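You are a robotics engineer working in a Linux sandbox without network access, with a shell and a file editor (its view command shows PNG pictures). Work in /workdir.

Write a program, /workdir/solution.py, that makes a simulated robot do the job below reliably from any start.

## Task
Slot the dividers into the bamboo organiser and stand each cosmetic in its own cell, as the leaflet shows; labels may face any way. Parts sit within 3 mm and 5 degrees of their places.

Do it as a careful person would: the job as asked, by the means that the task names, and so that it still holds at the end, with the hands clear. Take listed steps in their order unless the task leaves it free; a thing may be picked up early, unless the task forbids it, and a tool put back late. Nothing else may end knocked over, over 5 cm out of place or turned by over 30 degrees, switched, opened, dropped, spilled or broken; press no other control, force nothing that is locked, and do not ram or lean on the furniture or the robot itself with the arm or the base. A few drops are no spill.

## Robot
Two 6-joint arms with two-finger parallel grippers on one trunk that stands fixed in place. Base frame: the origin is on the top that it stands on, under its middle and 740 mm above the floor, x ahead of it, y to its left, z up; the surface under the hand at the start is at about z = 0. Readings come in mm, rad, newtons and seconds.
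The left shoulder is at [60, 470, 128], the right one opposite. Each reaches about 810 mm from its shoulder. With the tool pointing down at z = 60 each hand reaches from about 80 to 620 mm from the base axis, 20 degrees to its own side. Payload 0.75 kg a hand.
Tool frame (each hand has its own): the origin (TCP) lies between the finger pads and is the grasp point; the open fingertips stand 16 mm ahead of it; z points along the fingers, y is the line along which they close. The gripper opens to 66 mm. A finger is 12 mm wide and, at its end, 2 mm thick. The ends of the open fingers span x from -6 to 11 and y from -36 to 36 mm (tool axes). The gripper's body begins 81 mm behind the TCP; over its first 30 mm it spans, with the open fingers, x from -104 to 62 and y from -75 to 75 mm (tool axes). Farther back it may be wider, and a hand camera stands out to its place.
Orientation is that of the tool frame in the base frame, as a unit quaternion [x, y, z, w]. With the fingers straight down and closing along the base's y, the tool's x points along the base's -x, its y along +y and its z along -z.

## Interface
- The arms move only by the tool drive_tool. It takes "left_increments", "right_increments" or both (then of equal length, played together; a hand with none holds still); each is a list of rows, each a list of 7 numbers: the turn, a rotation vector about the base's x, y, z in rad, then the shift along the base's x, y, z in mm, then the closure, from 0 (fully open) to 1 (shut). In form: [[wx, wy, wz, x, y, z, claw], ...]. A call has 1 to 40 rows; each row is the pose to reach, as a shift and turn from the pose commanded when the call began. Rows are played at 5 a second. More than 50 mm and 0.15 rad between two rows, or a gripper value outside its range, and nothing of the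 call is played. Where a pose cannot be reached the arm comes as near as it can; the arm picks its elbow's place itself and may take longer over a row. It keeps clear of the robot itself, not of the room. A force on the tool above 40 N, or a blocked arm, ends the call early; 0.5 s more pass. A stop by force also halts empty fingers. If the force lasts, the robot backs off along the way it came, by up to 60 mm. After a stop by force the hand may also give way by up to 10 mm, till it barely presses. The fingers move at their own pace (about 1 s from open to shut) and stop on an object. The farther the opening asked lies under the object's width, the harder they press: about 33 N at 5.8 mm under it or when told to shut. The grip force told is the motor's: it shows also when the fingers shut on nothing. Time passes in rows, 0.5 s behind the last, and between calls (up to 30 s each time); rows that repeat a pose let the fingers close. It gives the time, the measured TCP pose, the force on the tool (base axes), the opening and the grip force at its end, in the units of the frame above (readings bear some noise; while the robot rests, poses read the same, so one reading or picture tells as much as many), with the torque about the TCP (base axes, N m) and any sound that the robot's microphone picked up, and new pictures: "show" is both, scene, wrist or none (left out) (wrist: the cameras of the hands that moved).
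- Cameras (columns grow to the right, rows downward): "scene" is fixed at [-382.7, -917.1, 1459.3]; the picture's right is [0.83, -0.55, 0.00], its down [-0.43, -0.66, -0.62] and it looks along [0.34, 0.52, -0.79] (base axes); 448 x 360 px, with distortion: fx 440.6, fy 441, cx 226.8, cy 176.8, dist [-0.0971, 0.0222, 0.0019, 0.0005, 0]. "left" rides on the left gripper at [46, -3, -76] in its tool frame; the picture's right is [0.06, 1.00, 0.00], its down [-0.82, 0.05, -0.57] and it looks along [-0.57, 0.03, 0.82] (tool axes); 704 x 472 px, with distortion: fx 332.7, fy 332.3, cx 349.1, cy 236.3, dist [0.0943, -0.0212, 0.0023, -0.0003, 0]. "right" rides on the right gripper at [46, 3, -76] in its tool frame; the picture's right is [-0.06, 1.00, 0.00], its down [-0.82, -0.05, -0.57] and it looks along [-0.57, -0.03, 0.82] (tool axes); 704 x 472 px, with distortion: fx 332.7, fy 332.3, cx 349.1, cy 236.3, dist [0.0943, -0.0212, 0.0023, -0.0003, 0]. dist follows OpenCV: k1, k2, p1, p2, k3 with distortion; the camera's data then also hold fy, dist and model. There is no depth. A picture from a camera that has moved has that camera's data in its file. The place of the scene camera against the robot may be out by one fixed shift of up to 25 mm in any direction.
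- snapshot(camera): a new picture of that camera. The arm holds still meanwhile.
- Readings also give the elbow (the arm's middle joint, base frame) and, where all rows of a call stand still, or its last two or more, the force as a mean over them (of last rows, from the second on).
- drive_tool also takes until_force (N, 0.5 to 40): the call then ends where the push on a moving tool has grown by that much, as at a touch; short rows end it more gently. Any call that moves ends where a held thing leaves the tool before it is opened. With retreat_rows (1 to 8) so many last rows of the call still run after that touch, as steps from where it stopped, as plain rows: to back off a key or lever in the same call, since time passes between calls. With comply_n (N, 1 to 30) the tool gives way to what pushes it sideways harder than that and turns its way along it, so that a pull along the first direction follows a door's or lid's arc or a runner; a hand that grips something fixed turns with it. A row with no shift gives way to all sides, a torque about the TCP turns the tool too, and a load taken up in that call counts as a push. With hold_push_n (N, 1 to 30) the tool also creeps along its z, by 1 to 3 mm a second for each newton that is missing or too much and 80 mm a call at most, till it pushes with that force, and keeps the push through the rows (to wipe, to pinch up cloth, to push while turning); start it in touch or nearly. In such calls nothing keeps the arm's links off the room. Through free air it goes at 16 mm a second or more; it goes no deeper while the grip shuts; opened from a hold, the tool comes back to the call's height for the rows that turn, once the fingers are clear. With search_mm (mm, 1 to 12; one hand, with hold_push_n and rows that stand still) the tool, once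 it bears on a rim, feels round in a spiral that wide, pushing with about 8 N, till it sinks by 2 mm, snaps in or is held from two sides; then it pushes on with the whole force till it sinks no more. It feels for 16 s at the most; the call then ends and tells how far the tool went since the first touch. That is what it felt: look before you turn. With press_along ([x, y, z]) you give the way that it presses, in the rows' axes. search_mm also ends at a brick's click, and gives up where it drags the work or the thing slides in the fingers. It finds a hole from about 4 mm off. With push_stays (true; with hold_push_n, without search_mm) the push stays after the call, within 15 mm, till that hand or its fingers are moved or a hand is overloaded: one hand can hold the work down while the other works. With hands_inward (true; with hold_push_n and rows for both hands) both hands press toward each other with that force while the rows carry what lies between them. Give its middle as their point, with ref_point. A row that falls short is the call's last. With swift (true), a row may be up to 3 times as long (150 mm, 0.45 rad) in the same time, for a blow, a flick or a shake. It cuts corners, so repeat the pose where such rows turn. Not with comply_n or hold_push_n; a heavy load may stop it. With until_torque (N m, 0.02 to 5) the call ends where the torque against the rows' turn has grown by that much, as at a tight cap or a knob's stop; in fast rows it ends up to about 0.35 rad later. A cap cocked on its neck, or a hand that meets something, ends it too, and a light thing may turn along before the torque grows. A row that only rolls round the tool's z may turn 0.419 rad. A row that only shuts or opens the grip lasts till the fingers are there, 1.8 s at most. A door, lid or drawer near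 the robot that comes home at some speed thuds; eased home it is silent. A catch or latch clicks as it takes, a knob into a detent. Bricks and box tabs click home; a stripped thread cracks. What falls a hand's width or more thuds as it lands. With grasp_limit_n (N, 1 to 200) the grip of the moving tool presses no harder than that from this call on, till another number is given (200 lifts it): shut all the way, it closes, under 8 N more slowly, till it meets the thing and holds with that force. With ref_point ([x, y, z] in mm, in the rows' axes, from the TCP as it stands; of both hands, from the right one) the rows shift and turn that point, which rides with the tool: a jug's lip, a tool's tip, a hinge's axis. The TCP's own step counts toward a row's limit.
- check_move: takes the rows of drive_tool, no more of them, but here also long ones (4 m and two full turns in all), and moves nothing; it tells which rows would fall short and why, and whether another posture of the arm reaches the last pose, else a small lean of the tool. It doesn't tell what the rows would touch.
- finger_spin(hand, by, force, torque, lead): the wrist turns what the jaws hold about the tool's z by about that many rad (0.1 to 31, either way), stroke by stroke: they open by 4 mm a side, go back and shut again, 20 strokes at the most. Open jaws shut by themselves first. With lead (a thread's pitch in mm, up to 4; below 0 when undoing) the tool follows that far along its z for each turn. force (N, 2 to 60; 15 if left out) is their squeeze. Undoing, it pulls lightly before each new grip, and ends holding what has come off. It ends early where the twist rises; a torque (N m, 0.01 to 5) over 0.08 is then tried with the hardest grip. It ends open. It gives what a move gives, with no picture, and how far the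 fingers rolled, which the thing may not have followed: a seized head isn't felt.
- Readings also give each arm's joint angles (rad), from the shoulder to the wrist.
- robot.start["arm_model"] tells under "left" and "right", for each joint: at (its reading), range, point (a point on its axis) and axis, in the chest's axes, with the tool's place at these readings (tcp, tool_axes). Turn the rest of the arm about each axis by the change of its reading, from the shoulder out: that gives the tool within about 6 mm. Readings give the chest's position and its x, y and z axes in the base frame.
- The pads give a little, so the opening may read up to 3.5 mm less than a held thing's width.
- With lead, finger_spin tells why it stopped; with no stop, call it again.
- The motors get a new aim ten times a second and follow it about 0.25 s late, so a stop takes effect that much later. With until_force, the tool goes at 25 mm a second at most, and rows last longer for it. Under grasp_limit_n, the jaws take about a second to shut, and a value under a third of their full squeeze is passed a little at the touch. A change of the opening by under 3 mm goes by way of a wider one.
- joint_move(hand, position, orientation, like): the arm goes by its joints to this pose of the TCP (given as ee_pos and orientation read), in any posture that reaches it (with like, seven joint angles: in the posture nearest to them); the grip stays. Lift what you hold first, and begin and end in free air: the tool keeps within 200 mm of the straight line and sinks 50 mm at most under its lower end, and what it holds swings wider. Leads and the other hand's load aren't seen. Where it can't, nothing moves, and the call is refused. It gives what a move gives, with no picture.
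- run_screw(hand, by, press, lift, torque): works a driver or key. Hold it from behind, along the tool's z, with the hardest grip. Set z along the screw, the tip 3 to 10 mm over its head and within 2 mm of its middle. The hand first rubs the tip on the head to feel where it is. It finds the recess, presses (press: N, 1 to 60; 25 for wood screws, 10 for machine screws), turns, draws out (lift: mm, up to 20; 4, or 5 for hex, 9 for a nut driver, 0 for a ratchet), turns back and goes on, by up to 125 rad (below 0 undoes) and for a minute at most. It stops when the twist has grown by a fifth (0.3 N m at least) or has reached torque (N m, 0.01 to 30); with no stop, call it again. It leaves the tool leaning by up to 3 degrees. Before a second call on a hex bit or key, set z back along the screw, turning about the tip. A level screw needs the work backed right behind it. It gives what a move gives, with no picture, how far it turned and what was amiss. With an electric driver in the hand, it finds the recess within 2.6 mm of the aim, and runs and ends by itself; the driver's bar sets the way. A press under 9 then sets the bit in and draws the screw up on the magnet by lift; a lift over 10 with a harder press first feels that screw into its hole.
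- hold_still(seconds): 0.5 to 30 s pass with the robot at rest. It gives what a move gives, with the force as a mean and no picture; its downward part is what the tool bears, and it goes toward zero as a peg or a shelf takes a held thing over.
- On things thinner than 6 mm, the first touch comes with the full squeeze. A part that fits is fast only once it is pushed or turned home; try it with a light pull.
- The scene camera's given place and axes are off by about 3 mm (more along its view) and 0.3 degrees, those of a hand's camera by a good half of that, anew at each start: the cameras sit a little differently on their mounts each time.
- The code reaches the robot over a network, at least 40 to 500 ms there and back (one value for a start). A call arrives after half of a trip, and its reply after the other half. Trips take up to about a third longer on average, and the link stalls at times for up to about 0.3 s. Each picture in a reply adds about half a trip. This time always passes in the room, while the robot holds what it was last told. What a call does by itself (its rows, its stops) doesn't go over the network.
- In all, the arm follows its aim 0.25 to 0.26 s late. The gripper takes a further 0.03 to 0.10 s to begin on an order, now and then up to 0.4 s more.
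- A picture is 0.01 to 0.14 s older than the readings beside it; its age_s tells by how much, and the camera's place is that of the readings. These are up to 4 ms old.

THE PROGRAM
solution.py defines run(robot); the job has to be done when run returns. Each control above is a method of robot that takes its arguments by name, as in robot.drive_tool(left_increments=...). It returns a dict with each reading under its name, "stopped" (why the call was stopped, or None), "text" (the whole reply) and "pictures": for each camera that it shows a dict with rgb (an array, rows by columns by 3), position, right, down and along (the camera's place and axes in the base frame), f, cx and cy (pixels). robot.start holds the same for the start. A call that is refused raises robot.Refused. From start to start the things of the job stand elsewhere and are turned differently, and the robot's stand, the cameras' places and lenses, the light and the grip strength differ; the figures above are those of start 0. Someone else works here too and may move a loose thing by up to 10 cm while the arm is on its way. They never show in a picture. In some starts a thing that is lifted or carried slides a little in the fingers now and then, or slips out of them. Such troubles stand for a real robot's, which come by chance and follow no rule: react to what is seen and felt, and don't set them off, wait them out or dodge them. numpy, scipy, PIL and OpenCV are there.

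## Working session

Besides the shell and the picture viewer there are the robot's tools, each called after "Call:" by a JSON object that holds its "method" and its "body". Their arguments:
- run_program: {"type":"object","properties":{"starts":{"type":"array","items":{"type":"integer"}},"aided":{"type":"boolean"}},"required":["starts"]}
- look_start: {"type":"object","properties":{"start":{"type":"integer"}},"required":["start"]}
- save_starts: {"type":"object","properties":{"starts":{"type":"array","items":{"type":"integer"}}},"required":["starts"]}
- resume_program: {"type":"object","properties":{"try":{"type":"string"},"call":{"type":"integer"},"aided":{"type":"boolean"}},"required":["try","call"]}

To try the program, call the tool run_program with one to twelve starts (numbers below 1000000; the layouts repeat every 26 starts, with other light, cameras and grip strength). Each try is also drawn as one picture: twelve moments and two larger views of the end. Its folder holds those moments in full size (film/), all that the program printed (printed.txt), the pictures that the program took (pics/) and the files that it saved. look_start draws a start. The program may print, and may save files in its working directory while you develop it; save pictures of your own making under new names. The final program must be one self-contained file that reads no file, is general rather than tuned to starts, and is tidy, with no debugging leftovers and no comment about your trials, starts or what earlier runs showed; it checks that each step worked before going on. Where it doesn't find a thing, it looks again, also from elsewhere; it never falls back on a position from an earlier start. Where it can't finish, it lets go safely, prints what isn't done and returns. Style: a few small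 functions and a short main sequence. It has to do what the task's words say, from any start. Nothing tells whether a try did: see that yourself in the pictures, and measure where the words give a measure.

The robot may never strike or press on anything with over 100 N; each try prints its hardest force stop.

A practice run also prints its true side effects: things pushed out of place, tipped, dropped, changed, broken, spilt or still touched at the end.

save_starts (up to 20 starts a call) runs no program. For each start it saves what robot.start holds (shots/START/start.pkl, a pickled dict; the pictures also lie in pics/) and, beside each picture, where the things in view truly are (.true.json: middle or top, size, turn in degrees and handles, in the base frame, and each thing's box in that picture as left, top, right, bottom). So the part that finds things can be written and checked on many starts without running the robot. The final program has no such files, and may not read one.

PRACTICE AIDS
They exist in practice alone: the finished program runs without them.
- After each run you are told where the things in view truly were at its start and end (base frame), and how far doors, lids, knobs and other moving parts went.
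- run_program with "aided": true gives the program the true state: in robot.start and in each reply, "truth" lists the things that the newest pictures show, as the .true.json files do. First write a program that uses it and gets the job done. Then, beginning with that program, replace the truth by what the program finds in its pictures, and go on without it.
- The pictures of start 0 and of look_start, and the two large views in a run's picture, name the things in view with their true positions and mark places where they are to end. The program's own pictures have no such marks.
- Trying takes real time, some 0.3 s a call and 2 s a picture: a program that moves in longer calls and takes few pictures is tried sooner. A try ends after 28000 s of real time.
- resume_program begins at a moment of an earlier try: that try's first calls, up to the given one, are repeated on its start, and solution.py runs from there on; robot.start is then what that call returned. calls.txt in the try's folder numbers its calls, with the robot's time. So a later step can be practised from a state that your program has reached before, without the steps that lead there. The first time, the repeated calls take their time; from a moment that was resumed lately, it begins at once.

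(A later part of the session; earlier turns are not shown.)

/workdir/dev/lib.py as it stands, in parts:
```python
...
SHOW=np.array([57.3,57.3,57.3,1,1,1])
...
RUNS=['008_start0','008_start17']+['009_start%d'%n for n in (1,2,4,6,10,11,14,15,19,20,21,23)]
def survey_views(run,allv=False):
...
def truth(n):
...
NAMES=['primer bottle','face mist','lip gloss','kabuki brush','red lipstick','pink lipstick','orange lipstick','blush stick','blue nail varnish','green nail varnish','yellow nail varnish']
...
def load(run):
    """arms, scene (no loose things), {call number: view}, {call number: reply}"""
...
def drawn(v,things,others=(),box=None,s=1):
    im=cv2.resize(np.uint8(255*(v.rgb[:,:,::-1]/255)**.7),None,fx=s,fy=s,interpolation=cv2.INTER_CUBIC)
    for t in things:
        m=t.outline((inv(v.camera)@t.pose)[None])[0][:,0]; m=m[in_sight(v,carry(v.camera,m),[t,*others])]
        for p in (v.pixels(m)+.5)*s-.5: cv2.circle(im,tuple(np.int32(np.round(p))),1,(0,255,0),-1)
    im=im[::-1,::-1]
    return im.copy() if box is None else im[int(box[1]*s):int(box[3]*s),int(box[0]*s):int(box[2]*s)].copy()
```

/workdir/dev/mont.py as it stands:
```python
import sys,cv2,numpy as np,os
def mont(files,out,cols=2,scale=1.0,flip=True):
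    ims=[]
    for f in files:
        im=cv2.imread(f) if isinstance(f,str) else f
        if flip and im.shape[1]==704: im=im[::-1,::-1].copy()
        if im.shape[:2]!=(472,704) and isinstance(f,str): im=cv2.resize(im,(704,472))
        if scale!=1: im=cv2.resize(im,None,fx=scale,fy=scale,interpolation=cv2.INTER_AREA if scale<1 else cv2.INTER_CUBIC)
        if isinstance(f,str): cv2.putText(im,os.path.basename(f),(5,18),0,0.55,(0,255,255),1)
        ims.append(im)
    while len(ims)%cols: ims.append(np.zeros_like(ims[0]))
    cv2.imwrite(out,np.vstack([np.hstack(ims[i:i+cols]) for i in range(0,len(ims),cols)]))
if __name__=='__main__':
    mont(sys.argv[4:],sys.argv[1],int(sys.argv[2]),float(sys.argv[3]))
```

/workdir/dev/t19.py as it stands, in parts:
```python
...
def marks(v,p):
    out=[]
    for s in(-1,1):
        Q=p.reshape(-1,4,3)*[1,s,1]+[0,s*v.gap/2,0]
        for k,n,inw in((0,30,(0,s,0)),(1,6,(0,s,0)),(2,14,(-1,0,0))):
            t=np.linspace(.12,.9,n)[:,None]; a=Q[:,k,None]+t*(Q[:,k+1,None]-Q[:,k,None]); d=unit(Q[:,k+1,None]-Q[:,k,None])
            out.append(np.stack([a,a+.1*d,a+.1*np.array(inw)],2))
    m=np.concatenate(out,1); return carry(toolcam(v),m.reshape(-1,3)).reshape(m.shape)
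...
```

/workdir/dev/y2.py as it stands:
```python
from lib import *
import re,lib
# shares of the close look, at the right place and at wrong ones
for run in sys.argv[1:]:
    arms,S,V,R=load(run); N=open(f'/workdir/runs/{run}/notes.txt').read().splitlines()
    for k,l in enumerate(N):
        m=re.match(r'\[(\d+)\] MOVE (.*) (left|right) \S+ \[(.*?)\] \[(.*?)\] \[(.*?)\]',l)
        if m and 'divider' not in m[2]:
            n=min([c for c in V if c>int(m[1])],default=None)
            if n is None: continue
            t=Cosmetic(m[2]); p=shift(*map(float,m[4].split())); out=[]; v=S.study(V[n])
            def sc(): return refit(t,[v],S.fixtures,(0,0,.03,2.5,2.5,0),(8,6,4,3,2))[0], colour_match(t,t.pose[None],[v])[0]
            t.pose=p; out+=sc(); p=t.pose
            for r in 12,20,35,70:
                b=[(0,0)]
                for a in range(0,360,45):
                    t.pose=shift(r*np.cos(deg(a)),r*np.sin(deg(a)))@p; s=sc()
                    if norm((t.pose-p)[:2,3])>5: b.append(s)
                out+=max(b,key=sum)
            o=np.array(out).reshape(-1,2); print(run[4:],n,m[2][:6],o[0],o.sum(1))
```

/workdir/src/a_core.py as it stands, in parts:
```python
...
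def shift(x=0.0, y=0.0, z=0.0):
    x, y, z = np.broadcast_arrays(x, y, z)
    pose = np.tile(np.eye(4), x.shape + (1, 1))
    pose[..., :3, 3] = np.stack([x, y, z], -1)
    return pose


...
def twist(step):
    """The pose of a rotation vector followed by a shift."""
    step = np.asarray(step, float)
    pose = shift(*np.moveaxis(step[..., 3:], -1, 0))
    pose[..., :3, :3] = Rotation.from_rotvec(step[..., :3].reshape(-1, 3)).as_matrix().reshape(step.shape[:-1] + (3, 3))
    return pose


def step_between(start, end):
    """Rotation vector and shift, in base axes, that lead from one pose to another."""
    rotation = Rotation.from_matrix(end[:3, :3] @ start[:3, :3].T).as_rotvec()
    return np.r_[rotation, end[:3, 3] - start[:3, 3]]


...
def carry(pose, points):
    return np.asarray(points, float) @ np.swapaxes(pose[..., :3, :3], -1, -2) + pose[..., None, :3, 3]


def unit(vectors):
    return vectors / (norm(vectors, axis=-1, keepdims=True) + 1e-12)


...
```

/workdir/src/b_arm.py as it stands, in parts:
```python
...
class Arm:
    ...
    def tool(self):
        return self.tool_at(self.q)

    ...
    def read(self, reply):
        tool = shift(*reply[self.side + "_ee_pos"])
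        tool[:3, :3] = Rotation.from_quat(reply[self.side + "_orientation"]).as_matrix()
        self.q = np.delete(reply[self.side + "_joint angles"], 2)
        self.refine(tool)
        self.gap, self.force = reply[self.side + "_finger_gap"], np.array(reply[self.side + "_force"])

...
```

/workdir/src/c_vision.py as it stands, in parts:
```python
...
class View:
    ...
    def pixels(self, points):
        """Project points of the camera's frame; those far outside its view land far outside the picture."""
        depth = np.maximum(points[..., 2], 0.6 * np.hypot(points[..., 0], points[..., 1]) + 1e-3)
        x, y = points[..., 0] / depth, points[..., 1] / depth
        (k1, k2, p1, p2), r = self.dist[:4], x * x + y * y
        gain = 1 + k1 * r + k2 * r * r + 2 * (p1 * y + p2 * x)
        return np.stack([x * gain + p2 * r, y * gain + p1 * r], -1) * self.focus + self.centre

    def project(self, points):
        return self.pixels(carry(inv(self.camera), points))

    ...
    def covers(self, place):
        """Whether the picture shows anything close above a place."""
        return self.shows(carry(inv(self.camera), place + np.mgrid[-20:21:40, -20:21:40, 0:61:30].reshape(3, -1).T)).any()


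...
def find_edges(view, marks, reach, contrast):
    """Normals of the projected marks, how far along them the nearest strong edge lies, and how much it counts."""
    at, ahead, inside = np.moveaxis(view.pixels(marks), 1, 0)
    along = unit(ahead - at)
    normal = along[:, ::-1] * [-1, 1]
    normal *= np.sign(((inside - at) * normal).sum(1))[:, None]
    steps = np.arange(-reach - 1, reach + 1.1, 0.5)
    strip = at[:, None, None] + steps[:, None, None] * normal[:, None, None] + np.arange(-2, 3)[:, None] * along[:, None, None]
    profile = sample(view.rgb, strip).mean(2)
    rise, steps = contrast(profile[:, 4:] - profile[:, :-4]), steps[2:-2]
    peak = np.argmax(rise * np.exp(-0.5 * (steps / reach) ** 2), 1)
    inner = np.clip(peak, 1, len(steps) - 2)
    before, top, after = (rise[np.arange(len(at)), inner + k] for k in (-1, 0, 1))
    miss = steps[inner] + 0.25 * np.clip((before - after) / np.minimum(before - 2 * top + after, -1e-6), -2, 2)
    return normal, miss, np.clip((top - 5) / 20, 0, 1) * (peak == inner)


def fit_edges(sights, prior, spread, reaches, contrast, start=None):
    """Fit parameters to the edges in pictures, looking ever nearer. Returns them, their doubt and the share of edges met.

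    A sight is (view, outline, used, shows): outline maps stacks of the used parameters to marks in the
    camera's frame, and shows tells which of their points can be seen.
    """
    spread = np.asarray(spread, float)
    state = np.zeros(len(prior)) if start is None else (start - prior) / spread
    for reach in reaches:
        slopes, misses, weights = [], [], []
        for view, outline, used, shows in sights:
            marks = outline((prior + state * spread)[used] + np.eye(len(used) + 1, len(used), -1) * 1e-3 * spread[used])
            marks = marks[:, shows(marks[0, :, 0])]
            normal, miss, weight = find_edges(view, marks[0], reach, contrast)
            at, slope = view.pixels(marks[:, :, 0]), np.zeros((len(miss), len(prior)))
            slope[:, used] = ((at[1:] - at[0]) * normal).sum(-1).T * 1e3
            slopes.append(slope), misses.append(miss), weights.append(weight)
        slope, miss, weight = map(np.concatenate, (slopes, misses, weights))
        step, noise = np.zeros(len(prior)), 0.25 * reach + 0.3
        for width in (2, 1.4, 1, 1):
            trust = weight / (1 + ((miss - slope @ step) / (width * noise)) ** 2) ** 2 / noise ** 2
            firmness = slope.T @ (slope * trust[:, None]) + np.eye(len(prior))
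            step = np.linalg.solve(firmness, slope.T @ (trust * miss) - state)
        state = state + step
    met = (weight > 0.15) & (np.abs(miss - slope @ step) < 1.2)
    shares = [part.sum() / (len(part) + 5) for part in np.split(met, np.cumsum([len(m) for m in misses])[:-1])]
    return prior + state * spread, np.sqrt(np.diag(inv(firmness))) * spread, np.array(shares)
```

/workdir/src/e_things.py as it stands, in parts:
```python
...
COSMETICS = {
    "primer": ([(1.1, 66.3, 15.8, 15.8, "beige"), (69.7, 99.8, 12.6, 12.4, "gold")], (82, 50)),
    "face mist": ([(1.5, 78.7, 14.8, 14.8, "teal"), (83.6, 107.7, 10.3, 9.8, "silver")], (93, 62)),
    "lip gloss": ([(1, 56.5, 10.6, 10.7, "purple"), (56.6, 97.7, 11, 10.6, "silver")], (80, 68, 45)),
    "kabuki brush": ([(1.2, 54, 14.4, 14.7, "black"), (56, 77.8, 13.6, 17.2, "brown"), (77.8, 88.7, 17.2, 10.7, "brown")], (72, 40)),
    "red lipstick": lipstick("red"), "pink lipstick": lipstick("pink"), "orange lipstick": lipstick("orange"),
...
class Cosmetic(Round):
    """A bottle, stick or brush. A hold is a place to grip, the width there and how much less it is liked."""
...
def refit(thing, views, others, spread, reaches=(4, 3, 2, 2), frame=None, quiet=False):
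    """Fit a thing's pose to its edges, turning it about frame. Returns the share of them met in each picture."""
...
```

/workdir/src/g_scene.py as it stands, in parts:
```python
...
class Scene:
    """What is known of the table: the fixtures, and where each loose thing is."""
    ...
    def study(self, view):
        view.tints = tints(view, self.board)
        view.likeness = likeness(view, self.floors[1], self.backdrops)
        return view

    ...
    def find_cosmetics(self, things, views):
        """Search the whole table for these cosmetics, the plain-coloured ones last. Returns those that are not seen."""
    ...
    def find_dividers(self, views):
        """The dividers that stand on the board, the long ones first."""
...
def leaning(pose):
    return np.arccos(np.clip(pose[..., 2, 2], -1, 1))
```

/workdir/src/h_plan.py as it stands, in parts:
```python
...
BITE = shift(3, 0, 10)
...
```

View /workdir/v/p.png

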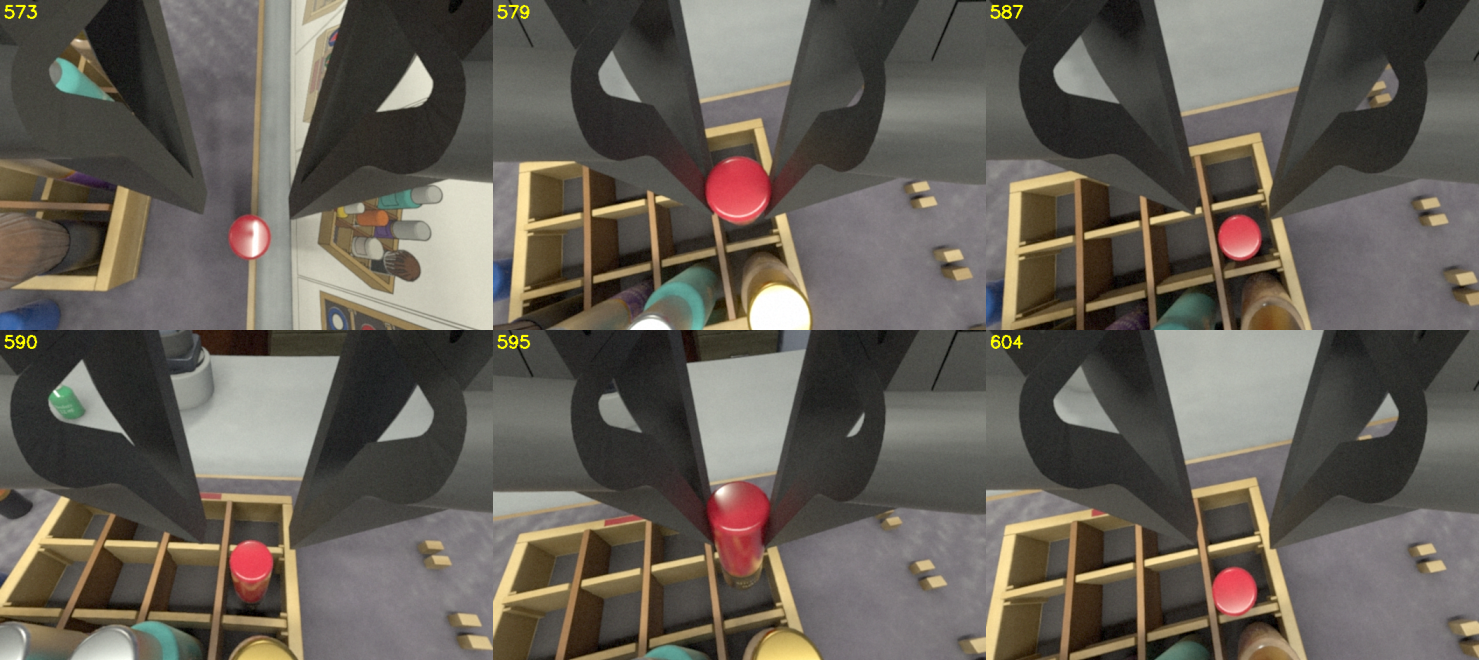

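```bash
cd /workdir/dev; export OMP_NUM_THREADS=1 OPENBLAS_NUM_THREADS=1; cat > y4.py <<'E'
from lib import *
from mont import mont
ims=[]
for run,call,name,tilt,z,fit in [('015_start7',595,'red lipstick',0,58,[0.14,-11.53,-0.01,4.33,-0.33,3.15]),('015_start5',264,'primer',None,82,[0.33,-6.05,0.08,2.51,-0.06,-5.09])]:
    arms,S,V,R=load(run); v=V[call]; t=Cosmetic(name); bite=v.tool@BITE
    up=shift(*bite[:3,3])@shift(z=-z)
    if name[0]=='r': up=up@shift(1.24,1.11*0,-1.55)
    for k,p in enumerate([up,up,bite@twist(np.array(fit)/SHOW)@inv(bite)@up]):
        t.pose=p
        if k==1: print(refit(t,[v],S.fixtures,(0.005,0.0,0.005,2,.3,2),(6,4,3,2),bite), step_between(up,t.pose)*SHOW)
        ims.append(drawn(v,[t],S.fixtures,(280,190,440,400),3))
mont(ims,'/workdir/v/p.png',3,1,False)
E
python y4.py
```

```text
[0.55] [-0.07  0.02 -0.   -0.29 -0.01  0.67]
[0.7] [-0.    0.14  0.   -0.37  0.04  0.03]
```

View /workdir/v/p.png

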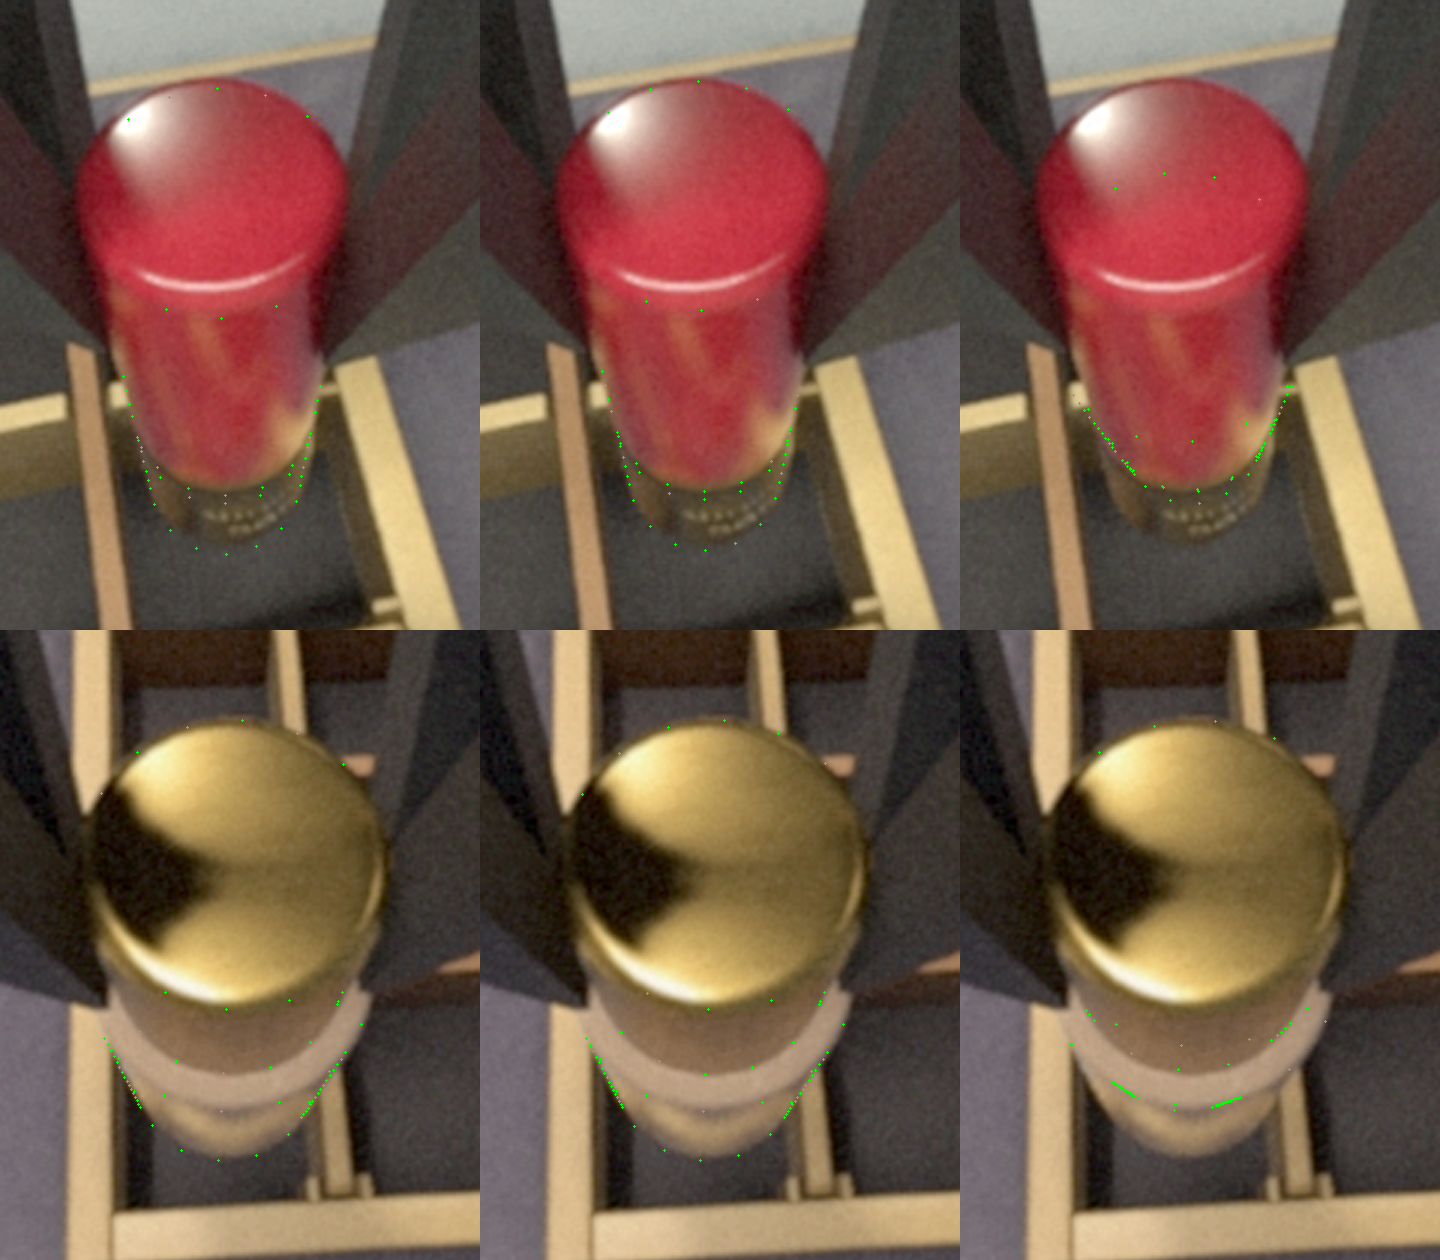

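```bash
cd /workdir; python - <<'E'
def sub(f,a,b):
    s=open(f).read(); assert s.count(a)==1,(f,a,s.count(a)); open(f,'w').write(s.replace(a,b))
sub('src/c_vision.py','''    """Normals of the projected marks, how far along them the nearest strong edge lies, and how much it counts."""
''','''    """For each mark: its normal, how far along that the nearest edge lies, how strong this is, and the mark's relative length."""
''')
sub('src/c_vision.py','''    along = unit(ahead - at)
''','''    along, length = unit(ahead - at), norm(ahead - at, axis=1)
''')
sub('src/c_vision.py','''np.clip((top - 5) / 20, 0, 1) * (peak == inner)
''','''np.clip((top - 5) / 20, 0, 1) * (peak == inner), length * len(length) / (length.sum() + 1e-9)
''')
sub('src/c_vision.py','''        slopes, misses, weights = [], [], []
''','''        parts = []
''')
sub('src/c_vision.py','''            normal, miss, weight = find_edges(view, marks[0], reach, contrast)
            at, slope = view.pixels(marks[:, :, 0]), np.zeros((len(miss), len(prior)))
''','''            normal, *found = find_edges(view, marks[0], reach, contrast)
            at, slope = view.pixels(marks[:, :, 0]), np.zeros((len(normal), len(prior)))
''')
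sub('src/c_vision.py','''            slopes.append(slope), misses.append(miss), weights.append(weight)
        slope, miss, weight = map(np.concatenate, (slopes, misses, weights))
''','''            parts.append((slope, *found))
        slope, miss, strength, length = map(np.concatenate, zip(*parts))
''')
sub('src/c_vision.py','trust = weight / (','trust = strength * length / (')
sub('src/c_vision.py','''    met = (weight > 0.15) & (np.abs(miss - slope @ step) < 1.2)
    shares = [part.sum() / (len(part) + 5) for part in np.split(met, np.cumsum([len(m) for m in misses])[:-1])]
''','''    met = length * (strength > 0.15) * (np.abs(miss - slope @ step) < 1.2)
    shares = [part.sum() / (len(part) + 5) for part in np.split(met, np.cumsum([len(part[0]) for part in parts])[:-1])]
''')
E
cd dev; cat > reg.py <<'E'
"""reg.py runs...: survey detection against the truth"""
from lib import *
import lib,time
KEY=dict(zip(COSMETICS,NAMES))
for run in sys.argv[1:] or RUNS:
    n=int(run.split('start')[1]); arms,views=survey_views(run); views=views[:16]; t0=time.time()
    S=Scene(arms,views); views=[S.study(v) for v in views]; D=S.find_dividers(views); S.loose=list(D); C=[Cosmetic(k) for k in COSMETICS]
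    sure={}; real=S.find_cosmetic; S.find_cosmetic=lambda t,*a: sure.setdefault(t.name,real(t,*a))
    miss=S.find_cosmetics(C,views); T=truth(n); E={}
    for c in C:
        if KEY[c.name] in T: E[c.name]=norm((c.pose@shift(z=c.height/2))[:2,3]-T[KEY[c.name]]['centre'][:2])
    de=max(min(norm(d.pose[:2,3]-t[:2]) for d in D) for t in T['dividers'])
    w=max(E,key=E.get); lo=min(sure,key=sure.get)
    print(run,'%.0fs'%(time.time()-t0),'tray',S.tray[:2,3],'div %.1f'%de,'median %.1f worst %s %.1f'%(np.median(list(E.values())),w,E[w]),'least sure %s %.2f'%(lo,sure[lo]),'missing',[m.name for m in miss],
          'fallen',[(c.name[:5],int(np.degrees(leaning(c.pose))),int(np.degrees(np.arctan2(c.pose[1,2],c.pose[0,2])))) for c in C if leaning(c.pose)>.01],flush=True)
E
export OMP_NUM_THREADS=1 OPENBLAS_NUM_THREADS=1; (python reg.py 008_start0 008_start17 009_start1 009_start2 009_start4 009_start6 009_start10 015_start3 015_start0 > /tmp/r1 2>&1 &) ; python reg.py 009_start11 009_start14 009_start15 009_start19 009_start20 009_start21 009_start23 015_start5 015_start7 >/tmp/r2 2>&1; sleep 15; cat /tmp/r1 /tmp/r2; python y2.py 015_start0 015_start3 015_start5 015_start7
```

```text
008_start0 6s tray [294.99  16.4 ] div 1.9 median 1.6 worst lip gloss 2.3 least sure lip gloss 0.87 missing [] fallen [('blue ', 90, 179)]
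008_start17 6s tray [343.08  18.01] div 1.2 median 2.8 worst yellow nail varnish 3.7 least sure face mist 1.00 missing [] fallen [('blue ', 56, -88), ('yello', 51, -84)]
009_start1 6s tray [340.19  20.89] div 7.6 median 4.5 worst kabuki brush 6.4 least sure green nail varnish 0.98 missing [] fallen [('pink ', 91, -90)]
009_start2 7s tray [350.9   14.93] div 8.8 median 5.3 worst face mist 7.1 least sure lip gloss 0.91 missing [] fallen [('kabuk', 49, -90)]
009_start4 6s tray [301.81  69.87] div 6.0 median 9.0 worst face mist 9.8 least sure lip gloss 0.91 missing [] fallen [('green', 91, -177)]
009_start6 6s tray [294.87  70.92] div 4.6 median 3.5 worst red lipstick 4.4 least sure red lipstick 0.94 missing [] fallen [('red l', 38, 1)]
009_start10 8s tray [294.65  66.76] div 1.5 median 1.7 worst red lipstick 2.9 least sure blush stick 0.88 missing [] fallen [('green', 91, 178)]
015_start3 6s tray [346.56  69.99] div 2.7 median 3.5 worst pink lipstick 4.6 least sure lip gloss 0.92 missing [] fallen []
015_start0 6s tray [294.97  16.44] div 1.5 median 1.7 worst blue nail varnish 337.5 least sure blue nail varnish 0.93 missing [] fallen []
009_start11 7s tray [350.07  15.27] div 7.4 median 5.1 worst primer 6.2 least sure kabuki brush 0.99 missing [] fallen [('yello', 93, -110)]
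009_start14 7s tray [340.44  72.41] div 8.7 median 4.5 worst green nail varnish 6.3 least sure green nail varnish 1.05 missing [] fallen [('face ', 89, -179)]
009_start15 7s tray [346.58  17.5 ] div 2.9 median 1.3 worst kabuki brush 2.6 least sure yellow nail varnish 0.99 missing [] fallen [('pink ', 90, -179), ('orang', 91, 178), ('blush', 90, -91)]
009_start19 5s tray [339.64  70.26] div 6.3 median 5.6 worst orange lipstick 6.6 least sure blush stick 0.98 missing [] fallen [('prime', 89, -90)]
009_start20 6s tray [342.28  71.89] div 6.1 median 4.2 worst orange lipstick 4.9 least sure yellow nail varnish 0.96 missing [] fallen [('pink ', 91, -172), ('green', 91, 169)]
009_start21 6s tray [294.51  66.79] div 2.3 median 2.8 worst kabuki brush 3.7 least sure kabuki brush 0.97 missing [] fallen [('blush', 90, 177)]
009_start23 6s tray [294.71  22.29] div 6.8 median 4.2 worst blue nail varnish 6.4 least sure yellow nail varnish 1.01 missing [] fallen [('pink ', 91, -178), ('yello', 88, 176)]
015_start5 6s tray [295.63 -31.1 ] div 2.2 median 2.4 worst pink lipstick 3.5 least sure lip gloss 0.95 missing [] fallen []
015_start7 5s tray [296.22  68.86] div 2.1 median 2.5 worst blush stick 4.3 least sure red lipstick 1.05 missing [] fallen []
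start0 226 primer [0.88 0.54] [1.42 0.92 0.68 0.3  0.12]
start0 246 face m [0.81 0.34] [1.15 0.59 0.43 0.3  0.16]
start0 269 lip gl [0.39 0.25] [0.64 0.54 0.38 0.22 0.24]
start0 310 lip gl [0.36 0.23] [0.59 0.55 0.5  0.24 0.2 ]
start0 351 primer [0.68 0.28] [0.96 0.59 0.66 0.25 0.39]
start0 369 lip gl [0.39 0.2 ] [0.6  0.49 0.22 0.22 0.21]
start0 410 lip gl [0.4  0.23] [0.63 0.49 0.36 0.17 0.19]
start0 428 kabuki [0.58 0.44] [1.02 0.73 0.44 0.26 0.34]
start0 449 red li [0.71 0.56] [1.26 0.63 0.3  0.11 0.18]
start0 467 red li [0.64 0.45] [1.09 0.53 0.34 0.29 0.34]
start0 486 pink l [0.78 0.57] [1.35 0.73 0.45 0.22 0.44]
start3 544 primer [0.76 0.45] [1.22 0.94 0.56 0.37 0.43]
start3 562 primer [0.55 0.37] [0.92 0.75 0.54 0.35 0.24]
start3 579 face m [0.84 0.38] [1.23 0.8  0.57 0.4  0.23]
start3 597 lip gl [0.48 0.39] [0.87 0.44 0.31 0.39 0.41]
start3 617 kabuki [0.28 0.47] [0.75 0.46 0.31 0.26 0.28]
start3 658 kabuki [0.56 0.5 ] [1.06 0.63 0.33 0.21 0.12]
start3 715 kabuki [0.54 0.42] [0.96 0.59 0.56 0.33 0.23]
start3 738 red li [0.82 0.32] [1.14 0.55 0.52 0.32 0.41]
start3 807 red li [0.69 0.5 ] [1.18 0.53 0.39 0.31 0.38]
start3 826 pink l [0.76 0.65] [1.41 0.78 0.4  0.32 0.23]
start5 255 primer [0.5  0.12] [0.62 0.59 0.49 0.26 0.38]
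start7 495 primer [0.78 0.53] [1.3  0.82 0.45 0.2  0.27]
start7 516 face m [0.79 0.19] [0.98 0.47 0.39 0.32 0.49]
start7 534 lip gl [0.49 0.39] [0.88 0.46 0.43 0.17 0.39]
start7 557 kabuki [0.46 0.42] [0.88 0.6  0.39 0.31 0.3 ]
start7 573 red li [0.68 0.11] [0.79 0.7  0.5  0.3  0.34]
start7 590 red li [0.62 0.38] [1.   0.68 0.37 0.26 0.3 ]
start7 645 primer [0.63 0.3 ] [0.93 0.67 0.53 0.42 0.46]
start7 665 lip gl [0.58 0.15] [0.74 0.64 0.68 0.42 0.36]
start7 685 kabuki [0.52 0.49] [1.   0.52 0.48 0.36 0.23]
start7 701 kabuki [0.57 0.54] [1.11 0.54 0.48 0.42 0.45]
start7 719 red li [0.3  0.39] [0.69 0.94 0.45 0.26 0.28]
```

```bash
cd /workdir/dev; export OMP_NUM_THREADS=1 OPENBLAS_NUM_THREADS=1; grep "pin blue" ../runs/015_start0/notes.txt | head -3; cat > y5.py <<'E'
from lib import *
from mont import mont
run=sys.argv[1]; arms,views=survey_views(run); views=views[:16]
S=Scene(arms,views); views=[S.study(v) for v in views]; D=S.find_dividers(views); S.loose=list(D); C=[Cosmetic(k) for k in COSMETICS]
S.find_cosmetics(C,views)
for c in C: print(c.name,c.pose[:3,3])
t=[c for c in C if c.name.startswith(sys.argv[2])][0]; ims=[]
for v in views:
    if v.covers(t.pose[:3,3]):
        u,w=v.project(carry(t.pose,[[0,0,35]]))[0]; u,w=np.clip(703-u,60,644),np.clip(471-w,60,412)
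        ims.append(drawn(v,[t],[],(int(u)-60,int(w)-60,int(u)+60,int(w)+60),2))
mont(ims,'/workdir/v/p.png',6,1,False)
E
V=1 python y5.py 015_start0 blue | grep -v "refit\|lock\|calib"
```

```text
[36] pin blue nail varnish [0.46 0.01]
[36] pin blue nail varnish [0.57 0.   0.6  0.   0.52 0.  ]
[36] pin blue nail varnish [1.02 0.25]
pin face mist [1.05 0.  ]
pin lip gloss [0.99 0.  ]
pin red lipstick [1.09 0.13]
pin pink lipstick [1.18 0.1 ]
pin orange lipstick [1.15 0.18]
pin blue nail varnish [0.46 0.01]
pin blue nail varnish [0.57 0.   0.58 0.   0.52 0.  ]
pin blue nail varnish [0.93 0.23]
pin green nail varnish [0.46 0.01]
pin green nail varnish [0.29 0.1 ]
pin green nail varnish [1.03 0.25]
pin yellow nail varnish [0.46 0.01]
pin yellow nail varnish [1.17 0.25]
pin primer [1.2  0.14]
pin kabuki brush [1.09 0.  ]
pin blush stick [1.06 0.04]
primer [ 328.77 -230.76    8.  ]
face mist [ 214.78 -403.58   -0.  ]
lip gloss [ 346.67 -298.99    8.  ]
kabuki brush [115.48 -39.99  -0.  ]
red lipstick [ 107.65 -105.31   -0.  ]
pink lipstick [157.44  72.44   0.  ]
orange lipstick [188.1  121.53   8.  ]
blush stick [ 246.61 -175.67    8.  ]
blue nail varnish [ 431.76 -303.93    8.  ]
green nail varnish [ 332.88 -152.64    8.  ]
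yellow nail varnish [ 332.87 -152.62    8.  ]
```

View /workdir/v/p.png

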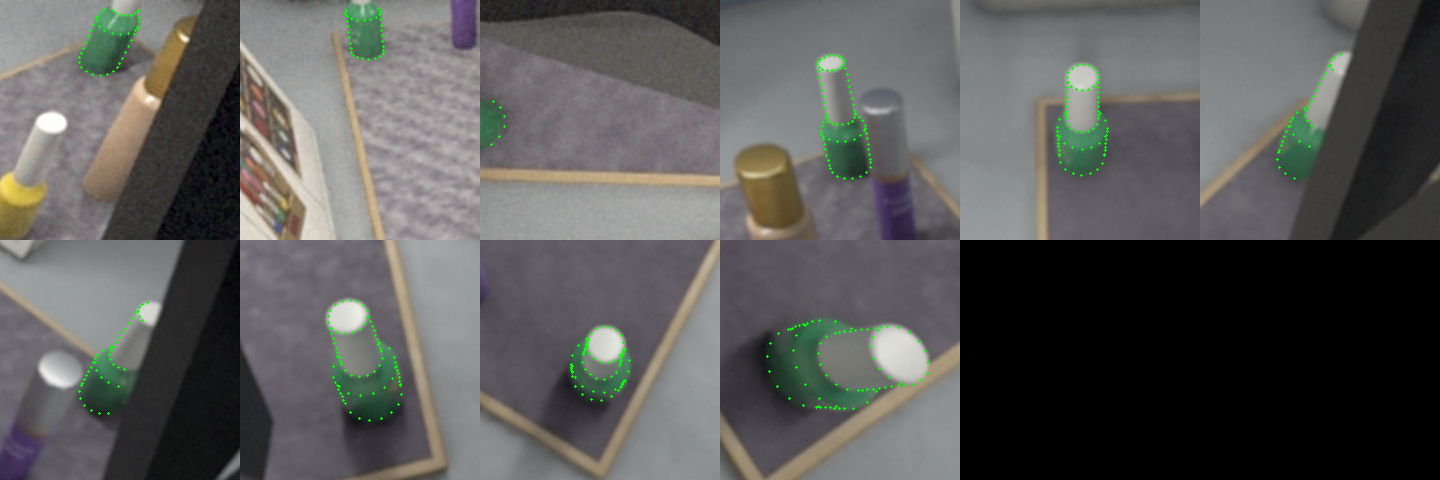

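```bash
cd /workdir/dev; export OMP_NUM_THREADS=1 OPENBLAS_NUM_THREADS=1; cat > y6.py <<'E'
from lib import *
from mont import mont
run=sys.argv[1]; arms,views=survey_views(run); views=views[:16]
S=Scene(arms,views); views=[S.study(v) for v in views]; D=S.find_dividers(views); S.loose=list(D); t=Cosmetic('blue nail varnish')
P=[]; real=S.pin_down
def pin(t,vs):
    p0=t.pose; s=real(t,vs); P.append((p0,t.pose)); print(s,(t.pose@shift(z=37))[:3,3],t.pose[:3,2],p0[:3,2],len(vs)); return s
S.pin_down=pin; S.find_cosmetics([t],views); ims=[]
for p in P[1]:
  t.pose=p
  for v in views:
    if v.covers(P[1][1][:3,3]):
        u,w=v.project(carry(t.pose,[[0,0,35]]))[0]; u,w=np.clip(703-u,80,624),np.clip(471-w,80,392)
        ims.append(drawn(v,[t],[],(int(u)-80,int(w)-80,int(u)+80,int(w)+80),2))
mont(ims,'/workdir/v/p.png',len(ims)//2,1,False)
E
python y6.py 015_start0
```

```text
0.46285248623729136 [ 250.94 -176.87   45.  ] [0. 0. 1.] [0. 0. 1.] 11
0.5783285645253156 [  99.03 -270.27   11.55] [-0.94 -0.31 -0.16] [-0.87 -0.48 -0.14] 7
0.931319328138846 [ 431.76 -303.93   45.  ] [-0.  0.  1.] [0. 0. 1.] 10
```

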